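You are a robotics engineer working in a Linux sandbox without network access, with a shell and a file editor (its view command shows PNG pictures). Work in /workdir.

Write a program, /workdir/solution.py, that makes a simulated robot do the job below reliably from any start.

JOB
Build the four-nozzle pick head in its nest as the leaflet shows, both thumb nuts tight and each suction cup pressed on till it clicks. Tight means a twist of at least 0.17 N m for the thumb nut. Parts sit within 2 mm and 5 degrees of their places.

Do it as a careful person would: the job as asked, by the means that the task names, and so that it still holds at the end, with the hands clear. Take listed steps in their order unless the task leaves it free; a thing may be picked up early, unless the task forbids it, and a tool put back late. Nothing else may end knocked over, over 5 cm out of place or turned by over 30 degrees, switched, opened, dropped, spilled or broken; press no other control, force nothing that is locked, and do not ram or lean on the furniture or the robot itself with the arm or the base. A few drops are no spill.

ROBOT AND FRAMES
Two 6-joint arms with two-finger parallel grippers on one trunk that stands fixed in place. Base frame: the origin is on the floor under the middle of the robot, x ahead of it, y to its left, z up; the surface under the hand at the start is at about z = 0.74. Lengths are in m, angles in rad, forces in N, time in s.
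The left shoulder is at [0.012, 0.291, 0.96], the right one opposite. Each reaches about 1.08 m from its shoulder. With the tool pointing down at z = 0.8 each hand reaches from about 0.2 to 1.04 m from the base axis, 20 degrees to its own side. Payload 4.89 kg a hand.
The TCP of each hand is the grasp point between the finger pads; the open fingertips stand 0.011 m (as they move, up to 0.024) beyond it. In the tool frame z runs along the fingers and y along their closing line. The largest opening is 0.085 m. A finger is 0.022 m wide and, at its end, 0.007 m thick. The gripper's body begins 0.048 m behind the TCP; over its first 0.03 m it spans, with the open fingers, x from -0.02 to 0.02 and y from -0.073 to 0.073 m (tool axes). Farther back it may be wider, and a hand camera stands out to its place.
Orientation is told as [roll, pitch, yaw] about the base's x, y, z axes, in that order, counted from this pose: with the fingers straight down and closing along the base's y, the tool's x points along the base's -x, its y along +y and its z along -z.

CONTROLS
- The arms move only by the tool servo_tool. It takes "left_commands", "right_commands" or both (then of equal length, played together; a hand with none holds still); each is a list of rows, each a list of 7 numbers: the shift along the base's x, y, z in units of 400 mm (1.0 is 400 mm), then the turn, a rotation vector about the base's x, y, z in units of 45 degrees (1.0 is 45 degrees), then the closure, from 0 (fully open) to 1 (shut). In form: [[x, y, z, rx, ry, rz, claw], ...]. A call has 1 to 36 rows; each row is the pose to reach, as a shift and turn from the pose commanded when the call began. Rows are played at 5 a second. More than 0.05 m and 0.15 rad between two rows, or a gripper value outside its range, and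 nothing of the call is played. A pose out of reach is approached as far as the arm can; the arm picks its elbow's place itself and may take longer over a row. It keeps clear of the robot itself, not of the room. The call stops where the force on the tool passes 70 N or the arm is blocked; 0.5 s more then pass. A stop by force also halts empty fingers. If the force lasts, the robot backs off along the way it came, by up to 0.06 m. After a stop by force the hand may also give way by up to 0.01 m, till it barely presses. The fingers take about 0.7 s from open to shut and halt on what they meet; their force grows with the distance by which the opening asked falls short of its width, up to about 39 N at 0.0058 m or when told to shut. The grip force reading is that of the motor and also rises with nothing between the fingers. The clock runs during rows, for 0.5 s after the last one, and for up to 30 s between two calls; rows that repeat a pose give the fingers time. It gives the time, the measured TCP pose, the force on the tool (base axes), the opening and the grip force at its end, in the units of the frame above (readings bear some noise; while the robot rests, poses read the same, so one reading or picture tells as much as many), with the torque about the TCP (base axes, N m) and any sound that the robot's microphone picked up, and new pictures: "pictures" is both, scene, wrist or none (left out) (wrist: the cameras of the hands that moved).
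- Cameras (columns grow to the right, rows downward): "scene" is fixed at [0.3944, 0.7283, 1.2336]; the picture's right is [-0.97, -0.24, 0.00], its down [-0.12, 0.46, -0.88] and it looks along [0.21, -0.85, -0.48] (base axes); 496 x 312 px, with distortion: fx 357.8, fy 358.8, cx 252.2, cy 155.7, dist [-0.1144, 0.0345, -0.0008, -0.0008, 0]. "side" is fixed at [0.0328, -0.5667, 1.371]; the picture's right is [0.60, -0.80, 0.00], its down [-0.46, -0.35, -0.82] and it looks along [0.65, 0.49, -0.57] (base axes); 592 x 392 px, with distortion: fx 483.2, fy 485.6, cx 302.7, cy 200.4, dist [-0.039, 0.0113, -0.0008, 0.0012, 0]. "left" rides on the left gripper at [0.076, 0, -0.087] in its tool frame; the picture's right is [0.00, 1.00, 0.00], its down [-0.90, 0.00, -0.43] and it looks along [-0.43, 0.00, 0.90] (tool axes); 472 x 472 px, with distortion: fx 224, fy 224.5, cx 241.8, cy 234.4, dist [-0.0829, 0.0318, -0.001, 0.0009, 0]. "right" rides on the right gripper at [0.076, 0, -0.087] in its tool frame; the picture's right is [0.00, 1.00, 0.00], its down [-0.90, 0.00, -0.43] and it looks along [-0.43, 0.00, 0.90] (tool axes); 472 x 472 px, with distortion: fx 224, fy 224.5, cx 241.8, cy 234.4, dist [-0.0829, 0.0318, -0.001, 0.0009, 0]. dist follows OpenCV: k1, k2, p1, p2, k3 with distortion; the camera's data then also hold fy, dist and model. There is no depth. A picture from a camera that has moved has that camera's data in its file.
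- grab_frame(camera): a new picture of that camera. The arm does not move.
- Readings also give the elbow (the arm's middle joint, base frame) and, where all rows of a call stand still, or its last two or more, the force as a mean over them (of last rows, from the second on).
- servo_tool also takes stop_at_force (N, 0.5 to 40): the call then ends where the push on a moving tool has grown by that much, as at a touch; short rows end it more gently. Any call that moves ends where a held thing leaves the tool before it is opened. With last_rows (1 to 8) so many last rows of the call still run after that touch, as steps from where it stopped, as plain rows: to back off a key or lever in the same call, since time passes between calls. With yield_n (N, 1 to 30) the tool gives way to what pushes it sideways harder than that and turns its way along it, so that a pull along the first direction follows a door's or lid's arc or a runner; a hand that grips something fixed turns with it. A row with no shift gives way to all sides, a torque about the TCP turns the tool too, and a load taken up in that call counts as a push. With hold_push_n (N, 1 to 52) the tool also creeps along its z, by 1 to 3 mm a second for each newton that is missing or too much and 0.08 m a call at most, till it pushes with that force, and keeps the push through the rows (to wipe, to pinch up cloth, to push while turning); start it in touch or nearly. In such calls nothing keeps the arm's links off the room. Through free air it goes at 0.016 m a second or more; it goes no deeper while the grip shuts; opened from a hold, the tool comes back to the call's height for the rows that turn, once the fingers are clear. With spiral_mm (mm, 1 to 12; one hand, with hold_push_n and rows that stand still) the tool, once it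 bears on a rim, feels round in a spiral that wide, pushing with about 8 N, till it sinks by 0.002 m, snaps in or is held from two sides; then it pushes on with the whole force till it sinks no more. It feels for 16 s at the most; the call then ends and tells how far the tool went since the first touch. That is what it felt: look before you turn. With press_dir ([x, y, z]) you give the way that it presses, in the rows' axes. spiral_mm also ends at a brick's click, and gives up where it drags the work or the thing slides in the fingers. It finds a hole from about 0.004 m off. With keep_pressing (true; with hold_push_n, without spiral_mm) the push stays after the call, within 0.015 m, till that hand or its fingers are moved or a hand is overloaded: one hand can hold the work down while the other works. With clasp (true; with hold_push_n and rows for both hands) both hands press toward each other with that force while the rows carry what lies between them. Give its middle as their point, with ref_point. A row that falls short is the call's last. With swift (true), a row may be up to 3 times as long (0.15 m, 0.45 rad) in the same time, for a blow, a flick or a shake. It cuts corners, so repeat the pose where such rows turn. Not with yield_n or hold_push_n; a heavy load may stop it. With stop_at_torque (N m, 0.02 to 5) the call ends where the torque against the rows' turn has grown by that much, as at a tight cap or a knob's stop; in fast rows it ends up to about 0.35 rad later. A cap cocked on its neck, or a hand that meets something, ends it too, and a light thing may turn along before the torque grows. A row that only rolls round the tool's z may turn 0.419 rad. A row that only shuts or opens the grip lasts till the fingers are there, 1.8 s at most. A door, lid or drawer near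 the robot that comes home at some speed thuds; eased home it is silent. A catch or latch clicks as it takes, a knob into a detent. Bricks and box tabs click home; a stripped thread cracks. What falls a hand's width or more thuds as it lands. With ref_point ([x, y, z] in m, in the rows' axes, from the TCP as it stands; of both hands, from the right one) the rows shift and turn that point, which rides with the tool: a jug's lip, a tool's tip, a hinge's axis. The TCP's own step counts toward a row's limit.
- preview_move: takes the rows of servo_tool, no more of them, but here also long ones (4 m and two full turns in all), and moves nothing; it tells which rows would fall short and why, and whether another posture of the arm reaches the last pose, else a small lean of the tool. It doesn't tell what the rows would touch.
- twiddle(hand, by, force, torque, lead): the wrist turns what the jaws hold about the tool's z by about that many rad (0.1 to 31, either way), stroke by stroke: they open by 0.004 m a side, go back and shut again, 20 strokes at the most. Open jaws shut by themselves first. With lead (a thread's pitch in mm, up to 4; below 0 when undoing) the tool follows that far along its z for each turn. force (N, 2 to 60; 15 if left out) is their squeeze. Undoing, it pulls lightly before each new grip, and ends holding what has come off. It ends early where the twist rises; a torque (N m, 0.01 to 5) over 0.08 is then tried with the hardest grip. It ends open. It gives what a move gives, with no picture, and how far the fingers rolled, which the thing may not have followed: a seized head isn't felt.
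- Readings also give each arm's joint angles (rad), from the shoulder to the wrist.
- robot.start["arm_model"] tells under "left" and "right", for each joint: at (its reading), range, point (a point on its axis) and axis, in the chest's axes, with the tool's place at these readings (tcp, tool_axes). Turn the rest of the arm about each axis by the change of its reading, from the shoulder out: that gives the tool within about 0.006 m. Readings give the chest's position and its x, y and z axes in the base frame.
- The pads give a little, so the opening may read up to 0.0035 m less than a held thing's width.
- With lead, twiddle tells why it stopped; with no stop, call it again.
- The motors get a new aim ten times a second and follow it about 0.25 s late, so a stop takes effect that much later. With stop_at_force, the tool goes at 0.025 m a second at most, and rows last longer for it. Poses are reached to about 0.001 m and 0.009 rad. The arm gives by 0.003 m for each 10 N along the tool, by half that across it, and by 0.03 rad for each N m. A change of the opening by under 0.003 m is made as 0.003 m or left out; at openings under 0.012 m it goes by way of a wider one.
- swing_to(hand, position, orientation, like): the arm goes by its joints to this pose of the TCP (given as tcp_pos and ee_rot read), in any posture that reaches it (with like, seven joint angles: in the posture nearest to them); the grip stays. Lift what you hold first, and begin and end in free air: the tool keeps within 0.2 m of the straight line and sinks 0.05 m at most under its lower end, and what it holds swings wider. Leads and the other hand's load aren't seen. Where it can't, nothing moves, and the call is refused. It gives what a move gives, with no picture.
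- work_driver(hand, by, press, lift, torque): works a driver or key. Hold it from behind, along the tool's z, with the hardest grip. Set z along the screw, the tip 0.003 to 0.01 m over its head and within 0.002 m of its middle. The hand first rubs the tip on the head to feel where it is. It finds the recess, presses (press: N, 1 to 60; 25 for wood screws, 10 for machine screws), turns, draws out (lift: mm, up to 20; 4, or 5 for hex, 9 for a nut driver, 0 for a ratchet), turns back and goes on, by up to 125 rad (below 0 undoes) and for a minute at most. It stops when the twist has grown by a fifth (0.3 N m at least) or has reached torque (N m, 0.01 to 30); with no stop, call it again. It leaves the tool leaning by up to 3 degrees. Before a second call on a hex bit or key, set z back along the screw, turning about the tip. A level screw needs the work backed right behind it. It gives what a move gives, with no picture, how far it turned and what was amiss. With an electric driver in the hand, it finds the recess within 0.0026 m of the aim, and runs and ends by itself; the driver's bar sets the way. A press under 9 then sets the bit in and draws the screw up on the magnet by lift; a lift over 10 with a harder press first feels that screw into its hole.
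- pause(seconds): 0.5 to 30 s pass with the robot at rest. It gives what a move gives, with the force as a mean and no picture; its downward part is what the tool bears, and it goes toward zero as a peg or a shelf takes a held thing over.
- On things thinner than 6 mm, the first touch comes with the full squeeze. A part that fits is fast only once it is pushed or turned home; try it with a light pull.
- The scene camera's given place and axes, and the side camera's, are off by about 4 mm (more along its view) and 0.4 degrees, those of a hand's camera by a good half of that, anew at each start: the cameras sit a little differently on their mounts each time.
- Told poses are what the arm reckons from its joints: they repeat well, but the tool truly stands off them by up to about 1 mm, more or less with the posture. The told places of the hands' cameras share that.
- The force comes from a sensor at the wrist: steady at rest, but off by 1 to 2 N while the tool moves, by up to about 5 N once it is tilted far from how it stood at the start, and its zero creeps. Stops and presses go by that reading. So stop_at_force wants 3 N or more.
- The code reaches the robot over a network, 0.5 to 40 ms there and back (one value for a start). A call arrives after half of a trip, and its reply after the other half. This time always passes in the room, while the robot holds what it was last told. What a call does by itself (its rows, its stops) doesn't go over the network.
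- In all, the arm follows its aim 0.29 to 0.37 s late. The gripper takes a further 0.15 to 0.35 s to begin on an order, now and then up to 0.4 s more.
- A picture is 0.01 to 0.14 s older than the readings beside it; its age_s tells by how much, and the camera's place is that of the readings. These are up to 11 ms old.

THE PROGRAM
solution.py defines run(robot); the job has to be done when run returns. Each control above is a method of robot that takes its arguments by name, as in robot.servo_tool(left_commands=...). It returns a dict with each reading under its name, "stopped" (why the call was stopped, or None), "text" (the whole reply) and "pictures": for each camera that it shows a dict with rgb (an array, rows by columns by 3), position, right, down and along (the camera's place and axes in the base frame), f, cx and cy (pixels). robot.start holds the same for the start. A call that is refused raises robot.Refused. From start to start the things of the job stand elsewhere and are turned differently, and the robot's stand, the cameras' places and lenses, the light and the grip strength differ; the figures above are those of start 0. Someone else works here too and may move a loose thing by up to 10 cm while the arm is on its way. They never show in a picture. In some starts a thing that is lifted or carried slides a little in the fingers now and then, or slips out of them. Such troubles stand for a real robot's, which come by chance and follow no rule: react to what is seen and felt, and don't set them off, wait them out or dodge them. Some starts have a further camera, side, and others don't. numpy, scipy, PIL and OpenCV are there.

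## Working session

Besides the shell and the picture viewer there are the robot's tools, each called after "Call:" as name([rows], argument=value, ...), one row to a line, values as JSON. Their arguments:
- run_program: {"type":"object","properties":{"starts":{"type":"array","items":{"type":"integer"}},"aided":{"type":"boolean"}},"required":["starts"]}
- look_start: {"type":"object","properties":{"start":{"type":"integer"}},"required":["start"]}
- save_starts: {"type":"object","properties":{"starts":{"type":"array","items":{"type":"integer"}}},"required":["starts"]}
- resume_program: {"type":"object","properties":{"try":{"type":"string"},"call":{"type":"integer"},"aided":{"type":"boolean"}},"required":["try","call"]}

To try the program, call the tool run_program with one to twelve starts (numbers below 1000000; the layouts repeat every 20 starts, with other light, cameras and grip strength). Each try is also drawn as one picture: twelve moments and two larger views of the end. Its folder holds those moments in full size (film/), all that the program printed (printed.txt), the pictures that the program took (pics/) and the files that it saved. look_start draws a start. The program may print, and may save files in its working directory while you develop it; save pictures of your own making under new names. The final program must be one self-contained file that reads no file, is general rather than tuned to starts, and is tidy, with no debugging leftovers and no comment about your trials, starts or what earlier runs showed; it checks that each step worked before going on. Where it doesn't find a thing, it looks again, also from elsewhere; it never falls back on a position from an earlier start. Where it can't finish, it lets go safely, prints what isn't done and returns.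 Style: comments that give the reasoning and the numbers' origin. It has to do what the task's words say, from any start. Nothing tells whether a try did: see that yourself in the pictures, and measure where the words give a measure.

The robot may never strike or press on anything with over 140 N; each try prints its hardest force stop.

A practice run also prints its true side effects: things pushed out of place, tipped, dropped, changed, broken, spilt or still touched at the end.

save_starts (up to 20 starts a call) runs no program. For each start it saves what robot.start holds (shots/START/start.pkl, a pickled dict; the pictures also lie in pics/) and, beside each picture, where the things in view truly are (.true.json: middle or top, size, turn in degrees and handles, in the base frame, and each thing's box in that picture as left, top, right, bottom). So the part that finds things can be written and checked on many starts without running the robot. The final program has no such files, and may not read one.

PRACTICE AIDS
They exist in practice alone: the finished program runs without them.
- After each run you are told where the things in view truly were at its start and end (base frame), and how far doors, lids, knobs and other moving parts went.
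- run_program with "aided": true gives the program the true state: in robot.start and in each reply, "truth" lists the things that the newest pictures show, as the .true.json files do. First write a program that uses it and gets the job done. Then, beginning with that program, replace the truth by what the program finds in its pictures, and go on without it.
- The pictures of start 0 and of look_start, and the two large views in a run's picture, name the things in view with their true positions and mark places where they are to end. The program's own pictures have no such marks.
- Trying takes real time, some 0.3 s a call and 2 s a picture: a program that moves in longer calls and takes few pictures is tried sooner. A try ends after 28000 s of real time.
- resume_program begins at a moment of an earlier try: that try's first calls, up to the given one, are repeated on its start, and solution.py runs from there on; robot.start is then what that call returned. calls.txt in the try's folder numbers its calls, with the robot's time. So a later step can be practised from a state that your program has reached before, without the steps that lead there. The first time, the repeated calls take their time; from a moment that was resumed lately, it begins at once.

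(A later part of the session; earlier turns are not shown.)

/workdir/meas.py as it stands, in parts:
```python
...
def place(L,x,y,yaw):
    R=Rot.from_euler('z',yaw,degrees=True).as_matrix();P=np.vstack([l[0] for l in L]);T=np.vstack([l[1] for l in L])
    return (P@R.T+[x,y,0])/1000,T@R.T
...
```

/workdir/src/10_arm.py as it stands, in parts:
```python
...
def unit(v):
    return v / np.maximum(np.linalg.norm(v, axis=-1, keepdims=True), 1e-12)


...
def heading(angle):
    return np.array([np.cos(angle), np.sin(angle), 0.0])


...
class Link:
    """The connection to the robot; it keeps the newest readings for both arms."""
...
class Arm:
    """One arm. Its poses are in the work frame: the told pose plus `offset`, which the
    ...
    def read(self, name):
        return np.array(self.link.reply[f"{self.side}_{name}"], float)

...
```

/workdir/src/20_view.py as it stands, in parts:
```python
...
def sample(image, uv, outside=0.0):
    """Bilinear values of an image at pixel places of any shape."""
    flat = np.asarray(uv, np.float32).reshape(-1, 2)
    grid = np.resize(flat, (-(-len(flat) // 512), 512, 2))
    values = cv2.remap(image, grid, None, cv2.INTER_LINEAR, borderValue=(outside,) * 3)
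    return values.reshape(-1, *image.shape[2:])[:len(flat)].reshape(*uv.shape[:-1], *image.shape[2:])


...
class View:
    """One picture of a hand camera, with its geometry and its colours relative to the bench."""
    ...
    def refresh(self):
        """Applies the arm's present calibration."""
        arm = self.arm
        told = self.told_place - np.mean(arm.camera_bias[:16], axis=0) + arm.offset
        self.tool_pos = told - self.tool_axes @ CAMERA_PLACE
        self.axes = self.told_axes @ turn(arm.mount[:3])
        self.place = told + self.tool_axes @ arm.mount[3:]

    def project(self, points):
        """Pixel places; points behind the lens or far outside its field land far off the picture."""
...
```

```bash
cd /workdir && cat src/00_head.py src/10_arm.py src/20_view.py src/dev_hook.py
```

```text
import cv2
import numpy as np
from scipy import ndimage
from scipy.optimize import least_squares
from scipy.spatial.transform import Rotation

# ---------------------------------------------------------------- arm and gripper

TOOL_DOWN = np.diag([-1.0, 1.0, -1.0])      # the tool's axes at zero roll, pitch and yaw
UP = np.array([0.0, 0.0, 1.0])
FULL_GAP = 0.0853

# Link lengths, from robot.start["arm_model"] turned back to zero readings.
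SIDE_OFFSET, UPPER_ARM, FOREARM, WRIST_LINK, HAND_LENGTH = 0.134, 0.425, 0.392, 0.100, 0.242


class Setback(Exception):
    """A step did not work out; whoever catches this looks again and tries anew."""


def unit(v):
    return v / np.maximum(np.linalg.norm(v, axis=-1, keepdims=True), 1e-12)


def cross(a, b):
    return np.array([a[1] * b[2] - a[2] * b[1], a[2] * b[0] - a[0] * b[2], a[0] * b[1] - a[1] * b[0]])


def wrap(angle, period=2 * np.pi):
    return (angle + period / 2) % period - period / 2


def turn(rotvec):
    return cv2.Rodrigues(np.asarray(rotvec, float))[0]


def heading(angle):
    return np.array([np.cos(angle), np.sin(angle), 0.0])


def swing_onto(a, b):
    """The shortest turn, as a rotation vector, that takes direction a to direction b."""
    normal = cross(a, b)
    return unit(normal) * np.arctan2(np.linalg.norm(normal), a @ b)


def tool_axes(yaw, tilt=0.0):
    """The tool turned by yaw and leaning about its closing line; tilt > 0 lifts the camera."""
    return turn(UP * yaw) @ turn([0.0, tilt, 0.0]) @ TOOL_DOWN


def tip_reach(gap):
    """How far the fingertips stand beyond the TCP: they swing on 57.5 mm parallel links,
    from 11 mm when open to 24 mm when shut."""
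    return np.sqrt(0.0575 ** 2 - (gap / 2 - 0.0057) ** 2) - 0.0333


def hand_boxes(gap):
    """The hand's outline as boxes (x from, x to, y from, y to, z from, z to) in the tool frame:
    pads, their backing, knuckles and links, then body, flange, connector box and camera."""
    half, tip = gap / 2, tip_reach(gap)
    finger = [(-0.011, 0.011, half, half + 0.008, tip - 0.038, tip),
              (-0.008, 0.008, half + 0.008, half + 0.013, tip - 0.038, tip - 0.006),
              (-0.014, 0.014, half, half + 0.022, tip - 0.050, tip - 0.038),
              (-0.020, 0.020, half / 2, half + 0.033, tip - 0.075, tip - 0.044),
              (-0.020, 0.020, 0.0, 0.055 + half / 2, -0.095, -0.048)]
    mirrored = [(a, b, -d, -c, e, f) for a, b, c, d, e, f in finger]
    return np.array(finger + mirrored + [(-0.038, 0.038, -0.038, 0.038, -0.200, -0.100),
                                         (-0.056, -0.030, -0.018, 0.018, -0.125, -0.082),
                                         (0.062, 0.100, -0.016, 0.016, -0.120, -0.084)])


class Link:
    """The connection to the robot; it keeps the newest readings for both arms."""

    def __init__(self, robot):
        self.robot, self.reply = robot, robot.start

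    def call(self, control, **arguments):
        reply = getattr(self.robot, control)(**arguments)
        if "clock" in reply:
            self.reply = reply
        return reply


class Arm:
    """One arm. Its poses are in the work frame: the told pose plus `offset`, which the
    calibration finds so that both arms agree on where the bench and the nest are."""

    def __init__(self, link, side):
        start = link.robot.start
        self.link, self.side = link, side
        self.sign = 1.0 if side == "left" else -1.0
        self.base = np.add(start["chest position"], start["arm_model"][side]["point"][0])
        self.offset = np.zeros(3)
        self.mount = np.zeros(6)            # the camera's turn and shift from its told place
        self.camera_bias = []               # told camera place less the one the told TCP implies
        self.closure = float(np.clip(1 - self.gap / FULL_GAP, 0, 1))
        self.lose_track()

    def read(self, name):
        return np.array(self.link.reply[f"{self.side}_{name}"], float)

    pos = property(lambda self: self.read("tcp_pos") + self.offset)
    axes = property(lambda self: Rotation.from_euler("xyz", self.read("ee_rot")).as_matrix() @ TOOL_DOWN)
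    gap = property(lambda self: float(self.read("finger_gap")))
    force = property(lambda self: self.read("contact_force"))
    aim = property(lambda self: (self.told_aim + self.offset, self.aim_axes))

    def posture(self, pos, axes):
        """Elbow-up inverse kinematics: spare reach, the last joint's angle, the elbow, the first
        wrist joint, the wrist's centre and the direction of the parallel joint axes."""
        wrist = pos - HAND_LENGTH * axes[:, 2]
        w = wrist - self.base
        swing = np.arctan2(w[1], w[0]) + np.arcsin(self.sign * SIDE_OFFSET / max(np.hypot(w[0], w[1]), 0.14))
        out, across = heading(swing), heading(swing + np.pi / 2)
        link = unit(cross(axes[:, 2], across))
        w = w - WRIST_LINK * link
        far, high = w @ out, w[2]
        span = np.hypot(far, high)
        bend = np.arccos(np.clip((span ** 2 - UPPER_ARM ** 2 - FOREARM ** 2) / (2 * UPPER_ARM * FOREARM), -1, 1))
        lean = np.arctan2(far, high) - np.arctan2(FOREARM * np.sin(bend), UPPER_ARM + FOREARM * np.cos(bend))
        elbow = self.base + UPPER_ARM * (np.sin(lean) * out + np.cos(lean) * UP)
        roll = np.arctan2(cross(axes[:, 0], link) @ axes[:, 2], -link @ axes[:, 0])
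        spare = min(UPPER_ARM + FOREARM - span, span - 0.2)
        return spare, roll, elbow, self.base + far * out + high * UP, wrist, across

    def reaches(self, pos, axes, spare=0.004):
        """The last joint ends at 3.05 rad; 2.85 leaves room for corrections."""
        left, roll = self.posture(pos, axes)[:2]
        return left > spare and abs(roll) < 2.85

    # Rows count from the commanded pose, which is not told. The joints stick and slip by about
    # 0.5 mm round it, so it is reckoned from the rows sent, and readings only mend it on average.

    def lose_track(self, turned=True):
        self.told_aim, self.sightings = self.read("tcp_pos"), 0
        if turned:
            self.aim_axes = self.axes

    def arrived(self, pose, free):
        self.told_aim, self.aim_axes = pose[0] - self.offset, pose[1]
        if free:
            miss = self.read("tcp_pos") - self.told_aim
            twist = Rotation.from_matrix(self.axes @ self.aim_axes.T).as_rotvec()
            if np.linalg.norm(miss) > 0.0025 or np.linalg.norm(twist) > 0.02:
                self.sightings = 0
            self.sightings += 1
            share = max(1 / self.sightings, 0.15)
            self.told_aim = self.told_aim + share * miss
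            self.aim_axes = turn(twist * (share if np.linalg.norm(twist) > 0.012 else 0.1)) @ self.aim_axes

    def line(self, start, end, speed=1.0, count=None):
        """Poses along an eased straight line. The wrist rolls the way that stays inside its range."""
        swing = swing_onto(start[1][:, 2], end[1][:, 2])
        spin = Rotation.from_matrix((turn(swing) @ start[1]).T @ end[1]).as_rotvec()[2]
        spin += 2 * np.pi * np.round((self.posture(*end)[1] - self.posture(*start)[1] - spin) / (2 * np.pi))
        # The easing peaks at 1.25 times the mean step; rows may be 0.05 m and 0.15 rad apart.
        need = max(np.linalg.norm(end[0] - start[0]) / 0.038, np.hypot(np.linalg.norm(swing), spin) / 0.115)
        count = count or max(1, int(np.ceil(need / speed)))
        s = np.arange(1, count + 1) / count
        s = s - 0.25 * np.sin(2 * np.pi * s) / (2 * np.pi)
        return [(start[0] + k * (end[0] - start[0]), turn(k * swing) @ start[1] @ turn(UP * k * spin)) for k in s]

    def rows(self, poses):
        pos, axes = self.aim
        return {f"{self.side}_commands": [
            [*map(float, (p - pos) / 0.4),
             *map(float, Rotation.from_matrix(a @ axes.T).as_rotvec() / (np.pi / 4)), self.closure]
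            for p, a in poses]}

    def play(self, poses, free=True, **options):
        """Plays poses, 20 rows a call so that none turns by half a turn. Returns why it stopped.
        `free` says that the move ends in free air."""
        for i in range(0, len(poses), 20):
            part = poses[i:i + 20]
            turning = not np.allclose(part[-1][1], self.aim_axes, atol=0.01)
            stopped = self.link.call("servo_tool", **self.rows(part), **options)["stopped"]
            if stopped or "hold_push_n" in options:
                self.lose_track(turning)
                return stopped
            self.arrived(part[-1], free)
        return None

    def move(self, pos=None, axes=None, speed=1.0, **options):
        end = (self.aim[0] if pos is None else np.asarray(pos, float), self.aim_axes if axes is None else axes)
        return self.play(self.line(self.aim, end, speed), **options)

    def shift(self, by, speed=1.0, **options):
        return self.move(self.aim[0] + by, None, speed, **options)

    def stay(self, rows=1, **options):
        return self.play([self.aim] * rows, free=False, **options)

    def set_gap(self, gap):
        self.closure = float(np.clip(1 - gap / FULL_GAP, 0, 1))
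        self.stay()


def move_both(arms, ends):
    """Both hands at once, for the survey."""
    count = max(len(arm.line(arm.aim, end)) for arm, end in zip(arms, ends))
    lines = [arm.line(arm.aim, end, count=count) for arm, end in zip(arms, ends)]
    for i in range(0, count, 20):
        rows = {}
        for arm, line in zip(arms, lines):
            rows.update(arm.rows(line[i:i + 20]))
        stopped = arms[0].link.call("servo_tool", **rows)["stopped"]
        for arm, line in zip(arms, lines):
            arm.lose_track() if stopped else arm.arrived(line[i:i + 20][-1], True)
        if stopped:
            return


# ---------------------------------------------------------------- pictures

BENCH = 0.740
CAMERA_PLACE = np.array([0.0756, 0.0, -0.0868])     # in the tool frame
CAMERA_AXES = np.array([[0.0, -0.9029, -0.4299], [1.0, 0.0, 0.0], [0.0, -0.4299, 0.9029]])  # right, down, along
BOX_CORNERS = np.array([[i, j, k] for i in (0, 1) for j in (2, 3) for k in (4, 5)])


def ramp(x, low, high):
    return np.clip((x - low) / (high - low), 0, 1)


def sample(image, uv, outside=0.0):
    """Bilinear values of an image at pixel places of any shape."""
    flat = np.asarray(uv, np.float32).reshape(-1, 2)
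    grid = np.resize(flat, (-(-len(flat) // 512), 512, 2))
    values = cv2.remap(image, grid, None, cv2.INTER_LINEAR, borderValue=(outside,) * 3)
    return values.reshape(-1, *image.shape[2:])[:len(flat)].reshape(*uv.shape[:-1], *image.shape[2:])


def fill_hull(image, uv, value=1):
    hull = cv2.convexHull(np.round(np.clip(uv, -5000, 5000) * 16).astype(np.int32))
    cv2.fillConvexPoly(image, hull, value, cv2.LINE_8, 4)


class View:
    """One picture of a hand camera, with its geometry and its colours relative to the bench."""

    def __init__(self, arm, picture):
        self.arm, self.gap = arm, arm.gap
        self.rgb = picture["rgb"].astype(np.float32)
        self.focal = np.array([picture["f"], picture.get("fy", picture["f"])], float)
        self.middle = np.array([picture["cx"], picture["cy"]], float)
        self.dist = np.array(picture.get("dist", np.zeros(5)), float)
        self.told_axes = Rotation.from_matrix(np.array([picture[k] for k in ("right", "down", "along")]).T).as_matrix()
        # The told camera places carry one steady shift against the told TCP, which is taken out.
        self.told_place = np.array(picture["position"], float)
        self.tool_axes = self.told_axes @ CAMERA_AXES.T
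        arm.camera_bias.append(self.told_place - self.tool_axes @ CAMERA_PLACE - arm.read("tcp_pos"))
        self.refresh()
        self.clear = self.beside_hand()
        self.read_colours()

    def refresh(self):
        """Applies the arm's present calibration."""
        arm = self.arm
        told = self.told_place - np.mean(arm.camera_bias[:16], axis=0) + arm.offset
        self.tool_pos = told - self.tool_axes @ CAMERA_PLACE
        self.axes = self.told_axes @ turn(arm.mount[:3])
        self.place = told + self.tool_axes @ arm.mount[3:]

    def project(self, points):
        """Pixel places; points behind the lens or far outside its field land far off the picture."""
        p = (points - self.place) @ self.axes
        depth = np.maximum(p[..., 2], 1e-3)
        x, y = np.clip(p[..., 0] / depth, -3, 3), np.clip(p[..., 1] / depth, -3, 3)
        k1, k2, p1, p2, _ = self.dist
        r2 = x * x + y * y
        k = 1 + r2 * (k1 + k2 * r2)
        bent = np.stack([x * k + 2 * p1 * x * y + p2 * (r2 + 2 * x * x),
                         y * k + p1 * (r2 + 2 * y * y) + 2 * p2 * x * y], -1)
        return bent * self.focal + self.middle

    def scale(self, point):
        """Pixels per metre at a point."""
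        return self.focal[0] / max((point - self.place) @ self.axes[:, 2], 0.01)

    def sees(self, points):
        return sample(self.clear, self.project(np.asarray(points, float))) > 0.99

    def beside_hand(self):
        """1 where the picture shows the room, 0 on the hand. The margin covers the camera's mount
        being unknown at first."""
        hand = np.zeros(self.rgb.shape[:2], np.uint8)
        for box in hand_boxes(self.gap)[:10]:
            fill_hull(hand, self.project(self.tool_pos + box[BOX_CORNERS] @ self.tool_axes.T))
        margin = 2 if self.arm.mount.any() else 10
        hand = cv2.dilate(hand, cv2.getStructuringElement(cv2.MORPH_ELLIPSE, (2 * margin + 1,) * 2))
        hand[[0, 1, -2, -1]] = hand[:, [0, 1, -2, -1]] = 1
        return (1 - hand).astype(np.float32)

    def read_colours(self):
        """Log ratios to the bench's light blue, which take out exposure and colour cast:
        `light` (green), `red` (red over green) and `blue` (blue over green)."""
        logs = np.log(cv2.GaussianBlur(self.rgb, (0, 0), 0.6) + 6)
        light, red, blue = logs[..., 1], logs[..., 0] - logs[..., 1], logs[..., 2] - logs[..., 1]
        bench = (self.clear > 0) & (blue - red > 0.17) & (blue - red < 0.65) & (blue > 0.02) & (light > np.log(60))
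        if bench.sum() < 2000:
            bench = self.clear > 0
        self.light, self.red, self.blue = (c - np.median(c[bench]) for c in (light, red, blue))


def look(arm):
    return View(arm, arm.link.call("grab_frame", camera=arm.side)["pictures"][arm.side])


def camera_at(place, yaw, tilt=0.0):
    """The tool pose that puts the camera at a place."""
    axes = tool_axes(yaw, tilt)
    return np.asarray(place, float) - axes @ CAMERA_PLACE, axes


# ---- development only
import pickle, time, os, sys
class Logged:
    def __init__(s, robot):
        s._r = robot; s.start = robot.start; s.Refused = robot.Refused; s.n = 0
        s.f = open('log.pkl', 'wb'); pickle.dump(('start', {}, robot.start), s.f)
    def __getattr__(s, name):
        def f(**kw):
            o = getattr(s._r, name)(**kw); s.n += 1
            pickle.dump((name, kw, o), s.f); s.f.flush()
            return o
        return f
def show(a, tag=''):
    o = a.reply
    print('%-10s t=%.1f' % (tag, o['clock']), 'p', (a.pos * 1000).round(1), 'r', a.read('ee_rot'), 'F', a.force, 'T', a.read('wrist_torque'), 'gap %.1f' % (a.gap * 1000), a.read('gripper_force'), o['stopped'] or '')
np.set_printoptions(suppress=True, linewidth=170, precision=4)
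```

```bash
cd /workdir && cat exp3.py devlib.py meas.py t5.py mont.py dump.py; ls runs; ls v | head -80
```

```text
def rough_nest(views):
    X,Y=np.meshgrid(np.arange(0.45,0.9,0.002),np.arange(-0.4,0.4,0.002),indexing='ij')
    P=np.stack([X,Y,X*0+0.75],-1); s=0;n=1e-3
    for v in views:
        uv=v.project(P); w=sample(v.clear,uv); s=s+w*ramp(-sample(v.light,uv),0.3,0.6); n=n+w
    m=(s/n).astype('f'); sc=cv2.blur(m,(108,30))-cv2.blur(m,(130,60))
    i=np.unravel_index(sc.argmax(),sc.shape); return P[i]
def run(robot):
    robot=Logged(robot); link=Link(robot)
    arms=L,R=Arm(link,'left'),Arm(link,'right')
    move_both(arms,[camera_at([0.60,y,1.12],0) for y in (0.16,-0.16)])
    views=[look(a) for a in arms]
    c=rough_nest(views); print('nest',c)
    ym=np.clip(c[1],-0.05,0.05)
    for k,dx in enumerate((0.10,-0.03,-0.16,-0.27)):
        for ya,yb in (((0.33,-0.11),(0.11,-0.33)) if k%2==0 else ((0.11,-0.33),(0.33,-0.11))):
            ends=[camera_at([c[0]+dx,ym+y,1.02],0) for y in (ya,yb)]
            for i,a in enumerate(arms):
                while not a.reaches(*ends[i],0.01): ends[i]=(ends[i][0]-[0.01,0,0],ends[i][1])
            move_both(arms,ends); views+=[look(a) for a in arms]
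    for a,b in ((L,R),(R,L)):
        b.move([0.36,0.56*b.sign,1.0],tool_axes(0))
        r=np.arctan2(c[1]-a.base[1],c[0]-a.base[0])
        for yaw,tilt,h,back in ((-1.7,0,0.2,0.05),(0,-0.35,0.18,0.12),(0,0.2,0.2,0.0),(1.7,0,0.2,0.05)):
            yaw=r*(abs(yaw)>0)+yaw
            e=camera_at(c+UP*h-back*heading(yaw),yaw,tilt)
            while not a.reaches(*e,0.01): e=(e[0]-0.01*heading(r),e[1])
            a.move([*a.aim[0][:2],max(a.aim[0][2],0.87)]) if a.aim[0][2]<0.86 else None
            a.move(*e); look(a)
    print(link.reply['clock'])
import pickle,numpy as np,cv2,glob
def load(run):
    f=open(glob.glob(f'/workdir/runs/{run}*/log.pkl')[0],'rb');L=[]
    try:
        while 1:L.append(pickle.load(f))
    except (EOFError,pickle.UnpicklingError): pass
    return L
import pickle,numpy as np,cv2,sys
from scipy.spatial.transform import Rotation as Rot
from scipy.optimize import least_squares
np.set_printoptions(precision=3,suppress=True,linewidth=160)
R0=np.diag([-1.,1.,-1.])
a=np.array([-0.43,0,0.903]);a/=np.linalg.norm(a);r=np.array([0,1.,0]);M=np.array([r,np.cross(a,r),a]).T
D=np.array([-0.0829,0.0318,-0.001,0.0009,0])
def proj(P,R,t):
    P=(P-t)@R;x=P[...,0]/P[...,2];y=P[...,1]/P[...,2];r2=x*x+y*y;k=1+D[0]*r2+D[1]*r2*r2
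    return np.stack([224*(x*k+2*D[2]*x*y+D[3]*(r2+2*x*x))+241.8,224.5*(y*k+D[2]*(r2+2*y*y)+2*D[3]*x*y)+234.4],-1),P[...,2]
def okuv(uv):
    u,v=uv.T;return (u>6)&(u<465)&(v>6)&((v<258)|((v<350)&(u>180)&(u<303)))
def seg(a,b,n):
    a=np.array(a,float);b=np.array(b,float);s=(np.arange(n)+.5)[:,None]/n;return a+(b-a)*s,np.tile((b-a)/np.linalg.norm(b-a),(n,1))
def rect(x0,x1,y0,y1,z,nx,ny,m=0):
    return [seg([x0+m,y0,z],[x1-m,y0,z],nx),seg([x1,y0+m,z],[x1,y1-m,z],ny),seg([x1-m,y1,z],[x0+m,y1,z],nx),seg([x0,y1-m,z],[x0,y0+m,z],ny)]
def circ(x,y,z,r,n):
    t=np.arange(n)*2*np.pi/n;return [(np.stack([x+r*np.cos(t),y+r*np.sin(t),z+0*t],1),np.stack([-np.sin(t),np.cos(t),0*t],1))]
def place(L,x,y,yaw):
    R=Rot.from_euler('z',yaw,degrees=True).as_matrix();P=np.vstack([l[0] for l in L]);T=np.vstack([l[1] for l in L])
    return (P@R.T+[x,y,0])/1000,T@R.T
def search(im,uv,n,w,pol):
    s=np.arange(-w-1,w+1.01,.25);t=np.stack([-n[:,1],n[:,0]],1)
    pr=0
    for k in(-1,0,1):
        X=(uv[:,None]+s[None,:,None]*n[:,None]+k*t[:,None]).astype('f');pr=pr+cv2.remap(im,X[...,0],X[...,1],cv2.INTER_CUBIC)/3
    d=pr[:,4:]-pr[:,:-4];g=np.linalg.norm(d,axis=2)
    g=g*((d.sum(2)*pol[:,None])>=0)
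    i=g[:,1:-1].argmax(1)+1;k=np.arange(len(i));a,b,c=g[k,i-1],g[k,i],g[k,i+1]
    ok=(b>=a)&(b>=c)&(b>12)
    return s[2:-2][i]+.25*.5*(a-c)/np.minimum(a-2*b+c,-1e-6),ok
def fit(S,par,free,model,mode,ws=(5,3,2,1.5,1.5),draw=None):
    def pose(s,p):
        c=s['pic'];Rc=Rot.from_matrix(np.array([c['right'],c['down'],c['along']]).T).as_matrix();t=c['position']
        if mode=='tcp':
            Rt=Rot.from_euler('xyz',s['rpy']).as_matrix()@R0;Rc=Rt@M;t=s['p']+Rt@[0.0756,0,-0.0868]
        k=s['side'][0];j=s.get('j','')
        g=lambda n:np.array([p.get(n+x,0) for x in 'xyz'])/1000
        return Rc@Rot.from_rotvec(g(k+'w')).as_matrix(),t+Rc@M.T@g(k+'d')+g(k+'b')+g('v%s'%j)
    for w in ws:
        obs=[]
        P,T,pol,sil,lab=model(par)
        for s in S:
            R,t=pose(s,par);uv,z=proj(P,R,t);tt=proj(P+T*1e-4,R,t)[0]-uv;tt/=np.linalg.norm(tt,axis=1)[:,None]
            out=np.cross(T,[0,0,1.]);n=np.stack([-tt[:,1],tt[:,0]],1)
            n*=np.sign(((proj(P+out*1e-4,R,t)[0]-uv)*n).sum(1))[:,None]
            face=((t-P)*out).sum(1)
            v=okuv(uv)&(z>0.02)&(z<0.4)&((sil==0)|(face*sil<0))
            if not v.any(): obs.append(None);continue
            o,ok=search(s['pic']['rgb'].astype('f'),uv[v],n[v],w,pol[v]);i=np.where(v)[0][ok]
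            obs.append((i,uv[i]+n[i]*o[ok][:,None],n[i]))
        def res(x):
            p=dict(par,**dict(zip(free,x)));P=model(p)[0]
            return np.concatenate([((proj(P[o[0]],*pose(s,p))[0]-o[1])*o[2]).sum(1) for s,o in zip(S,obs) if o is not None]+[np.array([p[k] for k in free if k[0]=='v'])*1.0])
        f=least_squares(res,[par.get(k,0) for k in free],loss='cauchy',f_scale=max(.25,w/6),diff_step=None,x_scale=1.0,max_nfev=12)
        par=dict(par,**dict(zip(free,f.x)))
    print(mode,'n',len(f.fun),'mad',np.median(abs(f.fun)).round(3),' '.join('%s=%.2f'%(k,par[k]) for k in free))
    return par
from meas import *
S=pickle.load(open('runs/003_start0/shots.pkl','rb'));S=S[:9]+S[13:16]
for j,s in enumerate(S): s['j']=j
par=dict(nx=604,ny=-59,na=-90,lw=30,l0=-31,l1=-23.5,lz=750,ow=111,o0=-31,o1=31,oz=750,pw=86.5,p0=-16,p1=19,pz=756,
 bx=701,by=-218,ba=92,bw=85,bd=17,bz=764,hr=8.2,hp=26,rx=607,ry=-275,ra=-89,rw=85,rd=50,rz=750,kx=430,ky=-70,ka=-145,kw=86,kd=13,kz=748,kr=4.3,kr2=3.5,ks=74)
def model(p):
    L=[];
    def add(l,pose,pol,sil,lab):
        P,T=place(l,*pose);n=len(P);L.append((P,T,np.full(n,pol),np.full(n,sil),np.full(n,lab)))
    N=(p['nx'],p['ny'],p['na'])
    add(rect(-p['lw'],p['lw'],p['l0'],p['l1'],p['lz'],12,3,1.5),N,-1,0,0)
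    add(rect(-p['ow'],p['ow'],p['o0'],p['o1'],p['oz'],20,10,8),N,1,1,1)
    add(rect(-p['pw'],p['pw'],p['p0'],p['p1'],p['pz'],20,8,3),N,1,-1,2)
    B=(p['bx'],p['by'],p['ba'])
    add(rect(-p['bw'],p['bw'],-p['bd'],p['bd'],p['bz'],20,6,3),B,-1,0,3)
    add(sum([circ(k*p['hp'],0,p['bz'],p['hr'],16) for k in(-1.5,-.5,.5,1.5)],[]),B,1,0,4)
    add(rect(-p['rw'],p['rw'],-p['rd'],p['rd'],p['rz'],20,14,8),(p['rx'],p['ry'],p['ra']),-1,0,5)
    Kp=(p['kx'],p['ky'],p['ka'])
    add(rect(-p['kw'],p['kw'],-p['kd'],p['kd'],p['kz'],20,5,5),Kp,0,1,6)
    add(sum([circ(k*26,0,p['kz'],p['kr'],10) for k in(-1.5,-.5,.5,1.5)]+[circ(k*p['ks'],0,p['kz'],p['kr2'],10) for k in(-1,1)],[]),Kp,1,0,7)
    return [np.concatenate([l[i] for l in L]) for i in range(5)]
free=[k for k in par if k not in('o0','hp')]+['lwx','lwy','lwz','ldx','ldy','ldz']
p=fit(S,par,free,model,'cam',(7,5,3,2,1.5,1.5))
p2=fit(S,p,free,model,'tcp',(2,1.5,1.5))
p3=fit(S,p,free+['v%d%s'%(j,x) for j in range(len(S)) for x in 'xyz'],model,'cam',(1.5,1.5))
pickle.dump(p,open('v/par.pkl','wb'))
import sys,cv2,numpy as np
# mont.py out scale cols [rot] [crop=x0,y0,x1,y1] files...
out,sc,cols=sys.argv[1],float(sys.argv[2]),int(sys.argv[3]); fs=sys.argv[4:]
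rot=False;crop=None
while fs[0]=='rot' or fs[0].startswith('crop='):
    if fs[0]=='rot': rot=True
    else: crop=[int(x) for x in fs[0][5:].split(',')]
    fs=fs[1:]
ims=[]
for f in fs:
    im=cv2.imread(f)
    if crop: im=im[crop[1]:crop[3],crop[0]:crop[2]]
    if rot: im=im[::-1,::-1].copy()
    im=cv2.resize(im,None,fx=sc,fy=sc,interpolation=cv2.INTER_CUBIC if sc>=1 else cv2.INTER_AREA)
    cv2.putText(im,f.split('/')[-1][:-4],(4,14),0,0.45,(0,0,255),1)
    ims.append(im)
h=max(i.shape[0] for i in ims);w=max(i.shape[1] for i in ims)
ims=[cv2.copyMakeBorder(i,0,h-i.shape[0],0,w-i.shape[1],0) for i in ims]
while len(ims)%cols: ims.append(np.zeros_like(ims[0]))
cv2.imwrite(out,np.vstack([np.hstack(ims[i:i+cols]) for i in range(0,len(ims),cols)]))
import json,glob,pickle
for s in range(20):
    th={}
    for f in glob.glob(f'shots/{s}/pics/*.true.json'):
        for t in json.load(open(f))['things']:
            th[(t['name'],tuple(t['centre']))]=t
    st=pickle.load(open(f'shots/{s}/start.pkl','rb'))
    print('---',s,list(st['pictures']),st['left_tcp_pos'],st['right_tcp_pos'],st['chest position'],st['chest axes'][0])
    for k in sorted(th):
        t=th[k]
        print('  %-15s'%t['name'],t['centre'],t['size'][0],'yaw',t['yaw'],'tilt',t['tilt'],t['foot_top_z'],{a:b for a,b in t.items() if a not in('name','centre','size','yaw','tilt','foot_top_z','box')} or '')
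002_start0
003_start0
004_start0
005_start0
006_start0
006_start1
006_start11
006_start14
006_start15
006_start16
006_start2
006_start3
006_start4
006_start5
006_start6
006_start8
0_left.png
0_right.png
0_scene.png
0_side.png
T.pkl
a.png
b.png
par.pkl
side_0.png
side_1.png
side_2.png
side_3.png
side_4.png
```

View /workdir/start0/pics/000_side.png

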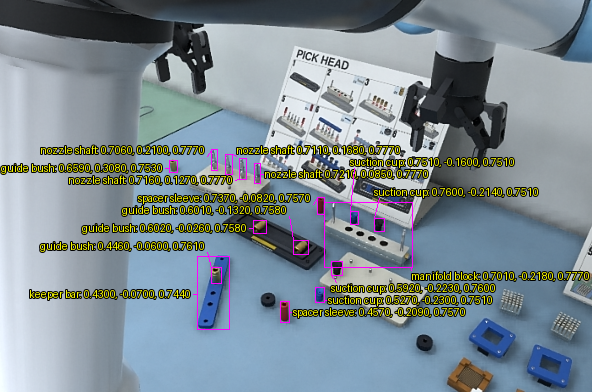

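```bash
cd /workdir && python3 dump.py | awk '/^--- (9|11) /{p=1;print;next} /^---/{p=0} p'; ls runs/006_start11/pics | head -40; cat runs/006_start11/calls.txt | head -20; cat shots/9/pics/000_left.true.json | head -60
```

```text
--- 9 ['scene', 'right', 'left', 'side'] [0.5711, 0.2237, 1.0381] [0.6493, -0.2933, 1.0162] [-0.0001, -0.0001, 0.96] [1.0, 0.0, 0.0]
  guide bush      [0.501, 0.052, 0.753] 0.016 yaw 84.0 tilt 0 [0.74, 0.766] 
  guide bush      [0.514, 0.314, 0.753] 0.016 yaw 60.0 tilt 0 [0.74, 0.766] 
  guide bush      [0.564, 0.416, 0.753] 0.016 yaw -12.0 tilt 0 [0.74, 0.766] 
  guide bush      [0.745, 0.258, 0.753] 0.016 yaw 127.0 tilt 0 [0.74, 0.766] 
  keeper bar      [0.44, 0.129, 0.744] 0.172 yaw 97.0 tilt 0 [0.74, 0.748] 
  manifold block  [0.758, 0.034, 0.777] 0.186 yaw -89.0 tilt 0 [0.74, 0.814] 
  nozzle shaft    [0.709, 0.207, 0.777] 0.015 yaw -93.0 tilt 0 [0.744, 0.81] 
  nozzle shaft    [0.711, 0.249, 0.777] 0.015 yaw -93.0 tilt 0 [0.744, 0.81] 
  nozzle shaft    [0.713, 0.291, 0.777] 0.015 yaw -93.0 tilt 0 [0.744, 0.81] 
  nozzle shaft    [0.716, 0.333, 0.777] 0.015 yaw -93.0 tilt 0 [0.744, 0.81] 
  spacer sleeve   [0.69, -0.232, 0.757] 0.014 yaw -9.0 tilt 0 [0.74, 0.774] 
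  spacer sleeve   [0.693, -0.047, 0.757] 0.014 yaw -22.0 tilt 0 [0.74, 0.774] 
  suction cup     [0.479, -0.128, 0.751] 0.02 yaw -86.0 tilt 0 [0.74, 0.761] 
  suction cup     [0.516, 0.089, 0.751] 0.016 yaw -117.0 tilt 0 [0.74, 0.761] 
  suction cup     [0.667, 0.144, 0.751] 0.016 yaw 173.0 tilt 0 [0.74, 0.761] 
  suction cup     [0.768, -0.332, 0.751] 0.02 yaw -50.0 tilt 0 [0.74, 0.761] 
--- 11 ['scene', 'right', 'left', 'side'] [0.5161, 0.3013, 1.079] [0.5151, -0.221, 1.0649] [-0.0, 0.0, 0.96] [1.0, 0.0, 0.0]
  guide bush      [0.623, -0.053, 0.753] 0.016 yaw 74.0 tilt 0 [0.74, 0.766] 
  guide bush      [0.655, 0.116, 0.753] 0.016 yaw -115.0 tilt 0 [0.74, 0.766] 
  guide bush      [0.793, 0.063, 0.753] 0.016 yaw 74.0 tilt 0 [0.74, 0.766] 
  guide bush      [0.87, 0.235, 0.753] 0.016 yaw -22.0 tilt 0 [0.74, 0.766] 
  keeper bar      [0.534, 0.237, 0.744] 0.172 yaw 110.0 tilt 0 [0.74, 0.748] 
  manifold block  [0.846, 0.023, 0.777] 0.186 yaw 89.0 tilt 0 [0.74, 0.814] 
  nozzle shaft    [0.792, 0.266, 0.777] 0.015 yaw -97.0 tilt 0 [0.744, 0.81] 
  nozzle shaft    [0.797, 0.308, 0.777] 0.015 yaw -97.0 tilt 0 [0.744, 0.81] 
  nozzle shaft    [0.802, 0.35, 0.777] 0.015 yaw -97.0 tilt 0 [0.744, 0.81] 
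  nozzle shaft    [0.808, 0.391, 0.777] 0.015 yaw -97.0 tilt 0 [0.744, 0.81] 
  spacer sleeve   [0.615, 0.133, 0.757] 0.014 yaw 33.0 tilt 0 [0.74, 0.774] 
  spacer sleeve   [0.844, 0.148, 0.757] 0.014 yaw 173.0 tilt 0 [0.74, 0.774] 
  suction cup     [0.648, 0.044, 0.751] 0.016 yaw -15.0 tilt 0 [0.74, 0.761] 
  suction cup     [0.715, -0.221, 0.76] 0.016 yaw -41.0 tilt 0 [0.75, 0.771] 
  suction cup     [0.859, -0.134, 0.751] 0.02 yaw -87.0 tilt 0 [0.74, 0.761] 
  suction cup     [0.925, -0.148, 0.751] 0.02 yaw 127.0 tilt 0 [0.74, 0.761] 
000_left.json
000_left.png
000_right.json
000_right.png
000_scene.json
000_scene.png
000_side.json
000_side.png
002_left.json
002_left.png
003_right.json
003_right.png
005_left.json
005_left.png
006_right.json
006_right.png
009_left.json
009_left.png
010_right.json
010_right.png
012_left.json
012_left.png
013_right.json
013_right.png
015_left.json
015_left.png
016_right.json
016_right.png
019_left.json
019_left.png
020_right.json
020_right.png
022_left.json
022_left.png
023_right.json
023_right.png
026_left.json
026_left.png
027_right.json
027_right.png
1 1.9 s servo_tool
2 1.9 s grab_frame
3 2.0 s grab_frame
4 4.8 s servo_tool
5 4.8 s grab_frame
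6 4.8 s grab_frame
7 7.1 s servo_tool
8 7.1 s grab_frame
9 7.2 s grab_frame
10 8.7 s servo_tool
11 8.7 s grab_frame
12 8.7 s grab_frame
13 10.8 s servo_tool
14 10.8 s grab_frame
15 10.9 s grab_frame
16 12.4 s servo_tool
17 12.4 s grab_frame
18 12.4 s grab_frame
19 15.3 s servo_tool
20 15.3 s grab_frame
{"time_s": 0.0, "things": [{"name": "manifold block", "centre": [0.758, 0.034, 0.777], "size": [0.186, 0.034, 0.074], "yaw": -89.0, "tilt": 0, "foot_top_z": [0.74, 0.814], "box": [96, 261, 197, 294]}, {"name": "guide bush", "centre": [0.501, 0.052, 0.753], "size": [0.016, 0.016, 0.026], "yaw": 84.0, "tilt": 0, "foot_top_z": [0.74, 0.766], "box": [123, 128, 140, 140]}, {"name": "nozzle shaft", "centre": [0.716, 0.333, 0.777], "size": [0.015, 0.015, 0.066], "yaw": -93.0, "tilt": 0, "foot_top_z": [0.744, 0.81], "box": [296, 253, 309, 272]}, {"name": "guide bush", "centre": [0.514, 0.314, 0.753], "size": [0.016, 0.016, 0.026], "yaw": 60.0, "tilt": 0, "foot_top_z": [0.74, 0.766], "box": [293, 135, 308, 147]}, {"name": "nozzle shaft", "centre": [0.713, 0.291, 0.777], "size": [0.015, 0.015, 0.066], "yaw": -93.0, "tilt": 0, "foot_top_z": [0.744, 0.81], "box": [275, 252, 284, 271]}, {"name": "guide bush", "centre": [0.745, 0.258, 0.753], "size": [0.016, 0.016, 0.026], "yaw": 127.0, "tilt": 0, "foot_top_z": [0.74, 0.766], "box": [257, 264, 264, 274]}, {"name": "nozzle shaft", "centre": [0.711, 0.249, 0.777], "size": [0.015, 0.015, 0.066], "yaw": -93.0, "tilt": 0, "foot_top_z": [0.744, 0.81], "box": [252, 251, 261, 270]}, {"name": "guide bush", "centre": [0.564, 0.416, 0.753], "size": [0.016, 0.016, 0.026], "yaw": -12.0, "tilt": 0, "foot_top_z": [0.74, 0.766], "box": [350, 168, 367, 181]}, {"name": "nozzle shaft", "centre": [0.709, 0.207, 0.777], "size": [0.015, 0.015, 0.066], "yaw":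 -93.0, "tilt": 0, "foot_top_z": [0.744, 0.81], "box": [230, 250, 237, 269]}, {"name": "spacer sleeve", "centre": [0.69, -0.232, 0.757], "size": [0.014, 0.014, 0.034], "yaw": -9.0, "tilt": 0, "foot_top_z": [0.74, 0.774], "box": [-2, 236, 23, 251]}, {"name": "spacer sleeve", "centre": [0.693, -0.047, 0.757], "size": [0.014, 0.014, 0.034], "yaw": -22.0, "tilt": 0, "foot_top_z": [0.74, 0.774], "box": [93, 238, 109, 252]}, {"name": "keeper bar", "centre": [0.44, 0.129, 0.744], "size": [0.172, 0.026, 0.008], "yaw": 97.0, "tilt": 0, "foot_top_z": [0.74, 0.748], "box": [120, 70, 237, 108]}, {"name": "suction cup", "centre": [0.768, -0.332, 0.751], "size": [0.02, 0.02, 0.021], "yaw": -50.0, "tilt": 0, "foot_top_z": [0.74, 0.761]}, {"name": "suction cup", "centre": [0.667, 0.144, 0.751], "size": [0.016, 0.016, 0.021], "yaw": 173.0, "tilt": 0, "foot_top_z": [0.74, 0.761], "box": [194, 225, 203, 237]}, {"name": "suction cup", "centre": [0.479, -0.128, 0.751], "size": [0.02, 0.02, 0.021], "yaw": -86.0, "tilt": 0, "foot_top_z": [0.74, 0.761], "box": [3, 113, 28, 128]}, {"name": "suction cup", "centre": [0.516, 0.089, 0.751], "size": [0.016, 0.016, 0.021], "yaw": -117.0, "tilt": 0, "foot_top_z": [0.74, 0.761], "box": [150, 139, 163, 150]}]}
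```

Call:
look_start(start=9)

```text
clock: 0.0
left_tcp_pos: [0.5711, 0.2237, 1.0381]
left_ee_rot: [0.0, 0.0, 0.0]
left_contact_force: [0.0, 0.0, 0.0]
left_wrist_torque: [0.0, 0.0, 0.0]
left_finger_gap: 0.0851
left_gripper_force: 0.1
left_joint angles: [0.119, 0.122, 0.0, 1.71, 1.834, 1.571, 0.12]
left_elbow: [0.1111, 0.407, 1.3821]
right_tcp_pos: [0.6493, -0.2933, 1.0162]
right_ee_rot: [0.0, 0.0, 0.0]
right_contact_force: [0.0, 0.0, 0.0]
right_wrist_torque: [0.0, 0.0, 0.0]
right_finger_gap: 0.0851
right_gripper_force: 0.0
right_joint angles: [-0.012, 0.267, 0.0, 1.593, 1.861, 1.571, -0.012]
right_elbow: [0.1719, -0.414, 1.3701]
chest position: [-0.0001, -0.0001, 0.96]
chest axes: [[1.0, 0.0, 0.0], [0.0, 1.0, 0.0], [0.0, 0.0, 1.0]]
pictures: runs/007_start9/pics/000_scene.png, runs/007_start9/pics/000_right.png, runs/007_start9/pics/000_left.png, runs/007_start9/pics/000_side.png
```

View /workdir/runs/007_start9/pics/000_side.png

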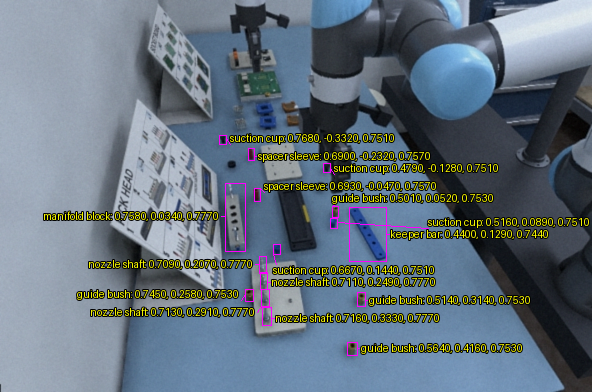

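View /workdir/shots/9/pics/000_left.png

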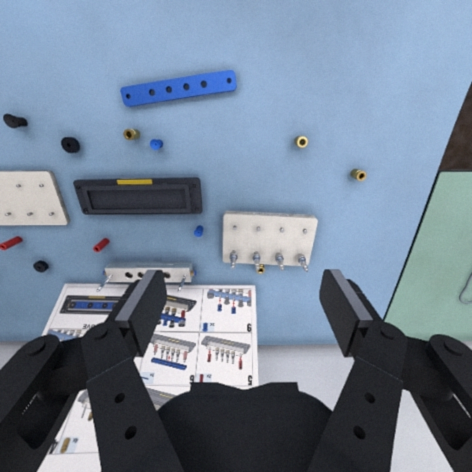

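```bash
cd /workdir && cat > devlib.py <<'EOF'
import pickle,numpy as np,cv2,glob,json,types,os
def load(run):
    g=glob.glob(f'/workdir/runs/{run}/log.pkl') or glob.glob(f'/workdir/runs/{run}*/log.pkl')
    f=open(g[0],'rb');L=[]
    try:
        while 1:L.append(pickle.load(f))
    except (EOFError,pickle.UnpicklingError): pass
    return L
def lib():
    m=types.ModuleType('sol')
    for f in sorted(glob.glob('/workdir/src/[0-9]*.py')): exec(compile(open(f).read(),f,'exec'),m.__dict__)
    return m
def replay(S,run,upto=None):
    """-> link, arms, views rebuilt from a log"""
    L=load(run); rob=types.SimpleNamespace(start=L[0][2]); link=S.Link(rob)
    arms={s:S.Arm(link,s) for s in('left','right')}; views=[]
    for i,(n,kw,o) in enumerate(L[1:upto],1):
        if 'clock' in o: link.reply=o
        if n=='grab_frame' and kw['camera'] in arms:
            v=S.View(arms[kw['camera']],o['pictures'][kw['camera']]); v.call=i; views.append(v)
    for v in views: v.refresh()
    return link,arms,views
def truth(s):
    th={}
    for f in glob.glob(f'/workdir/shots/{s%20}/pics/*.true.json'):
        for t in json.load(open(f))['things']: th[(t['name'],tuple(t['centre']))]=t
    return [th[k] for k in sorted(th)]
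def tile(ims,cols):
    h=max(i.shape[0] for i in ims);w=max(i.shape[1] for i in ims)
    ims=[i if i.ndim==3 else np.dstack([i]*3) for i in ims]
    ims=[cv2.copyMakeBorder(np.clip(i,0,255).astype('u1'),0,h-i.shape[0]+2,0,w-i.shape[1]+2,0) for i in ims]
    while len(ims)%cols: ims.append(np.zeros_like(ims[0]))
    return np.vstack([np.hstack(ims[i:i+cols]) for i in range(0,len(ims),cols)])
def save(name,rgb): cv2.imwrite('/workdir/v/'+name,np.clip(rgb,0,255).astype('u1')[...,::-1])
np.set_printoptions(suppress=True,linewidth=170,precision=4)
EOF
cat > t1.py <<'EOF'
from devlib import *
S=lib(); ims=[]
for s in (0,5,11,14):
    link,arms,views=replay(S,f'006_start{s}')
    X,Y=np.meshgrid(np.arange(1.05,0.3,-0.0015),np.arange(0.6,-0.6,-0.0015),indexing='ij')
    P=np.stack([X,Y,X*0+0.75],-1); num=0;den=1e-9
    for v in views[:18]:
        uv=v.project(P); d=S.unit(v.place-P)[...,2]; w=S.sample(v.clear,uv)*d**12/(v.place[2]-0.74)**4
        num=num+w[...,None]*S.sample(v.rgb,uv); den=den+w
    ims.append(num/den[...,None])
save('a.png',tile(ims,2))
EOF
python3 t1.py
```

```text
(no output)
```

View /workdir/v/a.png

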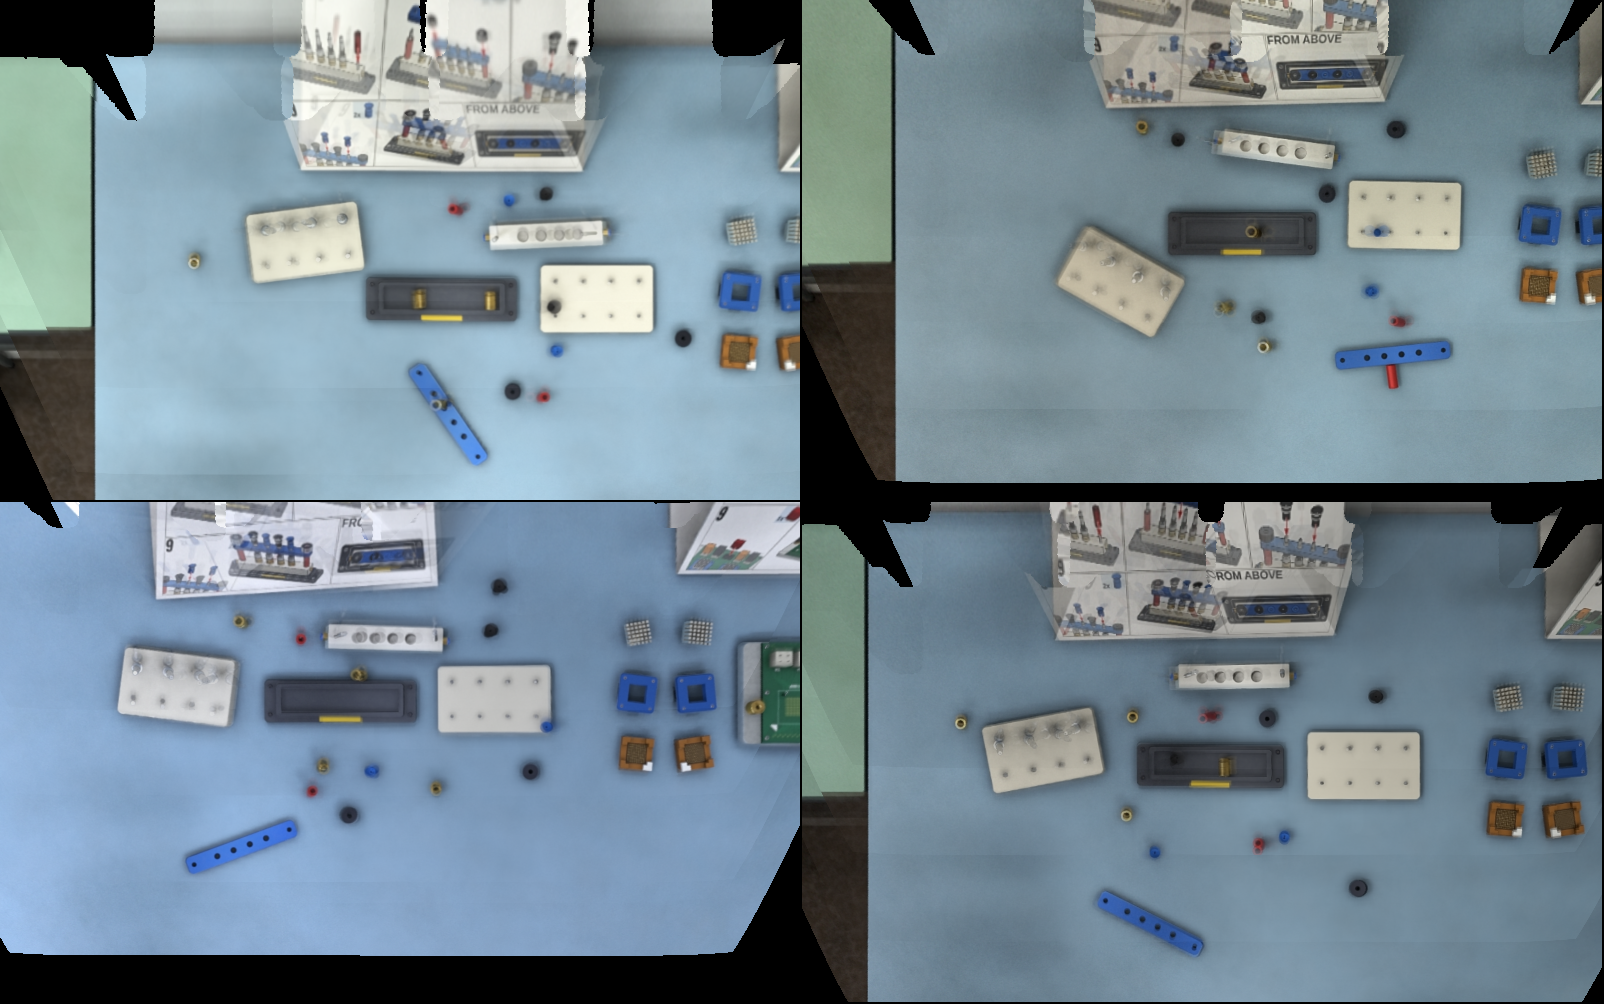

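```bash
cd /workdir && cat > t1.py <<'EOF'
from devlib import *
S=lib(); ims=[]
for s in (0,1,2,3,4,5,6,8,11,14,15,16):
    link,arms,views=replay(S,f'006_start{s}')
    X,Y=np.meshgrid(np.arange(0.98,0.36,-0.002),np.arange(0.52,-0.54,-0.002),indexing='ij')
    P=np.stack([X,Y,X*0+0.752],-1); num=0;den=1e-9
    for v in views[:18]:
        uv=v.project(P); d=S.unit(v.place-P)[...,2]; w=S.sample(v.clear,uv)*d**12/(v.place[2]-0.74)**4
        num=num+w[...,None]*S.sample(np.dstack([v.light,v.red,v.blue]),uv); den=den+w
    M=num/den[...,None]
    def at(x,y): return M[int(round((0.98-x)/.002)),int(round((0.52-y)/.002))].round(2)
    T=truth(s); out={}
    for t in T:
        c=t['centre'];a=np.radians(t['yaw']);h=S.heading(a)
        if t['name']=='keeper bar': out['bar']=at(*(c+h*0.058)[:2])
        if t['name']=='manifold block': out['block']=at(*(c+h*0.06)[:2])
    sh=np.array([t['centre'] for t in T if t['name']=='nozzle shaft']); out['rack']=at(sh[:,0].mean()-0.025,sh[:,1].mean())
    print(s,np.median(views[5].rgb[views[5].clear>0],0),out)
    L=M[...,0];R=M[...,1];B=M[...,2]
    ims.append(np.dstack([128+R*150,128+L*100,128+B*200]))
save('a.png',tile(ims,3))
EOF
python3 t1.py
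```

```text
0 [146. 173. 189.] {'bar': array([-0.24, -0.32,  0.36]), 'block': array([ 0.35,  0.17, -0.13]), 'rack': array([ 0.18,  0.18, -0.18])}
1 [ 94. 114. 127.] {'bar': array([-0.39, -0.3 ,  0.44]), 'block': array([ 0.29,  0.19, -0.15]), 'rack': array([ 0.1 ,  0.19, -0.17])}
2 [ 97. 117. 128.] {'bar': array([-0.27, -0.31,  0.44]), 'block': array([ 0.18,  0.19, -0.15]), 'rack': array([ 0.22,  0.2 , -0.19])}
3 [130. 154. 166.] {'bar': array([-0.44, -0.35,  0.45]), 'block': array([ 0.33,  0.17, -0.11]), 'rack': array([ 0.22,  0.18, -0.18])}
4 [103. 128. 156.] {'bar': array([-0.4 , -0.37,  0.45]), 'block': array([ 0.29,  0.2 , -0.15]), 'rack': array([ 0.17,  0.2 , -0.18])}
5 [105. 127. 136.] {'bar': array([-0.43, -0.36,  0.45]), 'block': array([ 0.3 ,  0.18, -0.14]), 'rack': array([ 0.16,  0.19, -0.18])}
6 [128. 158. 175.] {'bar': array([-0.43, -0.36,  0.45]), 'block': array([ 0.07,  0.17, -0.13]), 'rack': array([ 0.22,  0.19, -0.19])}
8 [142. 170. 191.] {'bar': array([-0.32, -0.32,  0.34]), 'block': array([ 0.22,  0.18, -0.14]), 'rack': array([ 0.22,  0.18, -0.18])}
11 [112. 139. 168.] {'bar': array([-0.39, -0.35,  0.41]), 'block': array([ 0.34,  0.19, -0.15]), 'rack': array([ 0.22,  0.19, -0.19])}
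14 [ 99. 119. 134.] {'bar': array([-0.52, -0.35,  0.47]), 'block': array([ 0.36,  0.2 , -0.15]), 'rack': array([ 0.17,  0.2 , -0.19])}
15 [127. 151. 170.] {'bar': array([-0.45, -0.38,  0.45]), 'block': array([ 0.17,  0.18, -0.14]), 'rack': array([ 0.26,  0.2 , -0.18])}
16 [101. 128. 149.] {'bar': array([-0.2 , -0.3 ,  0.35]), 'block': array([ 0.5 ,  0.19, -0.14]), 'rack': array([ 0.22,  0.2 , -0.18])}
```

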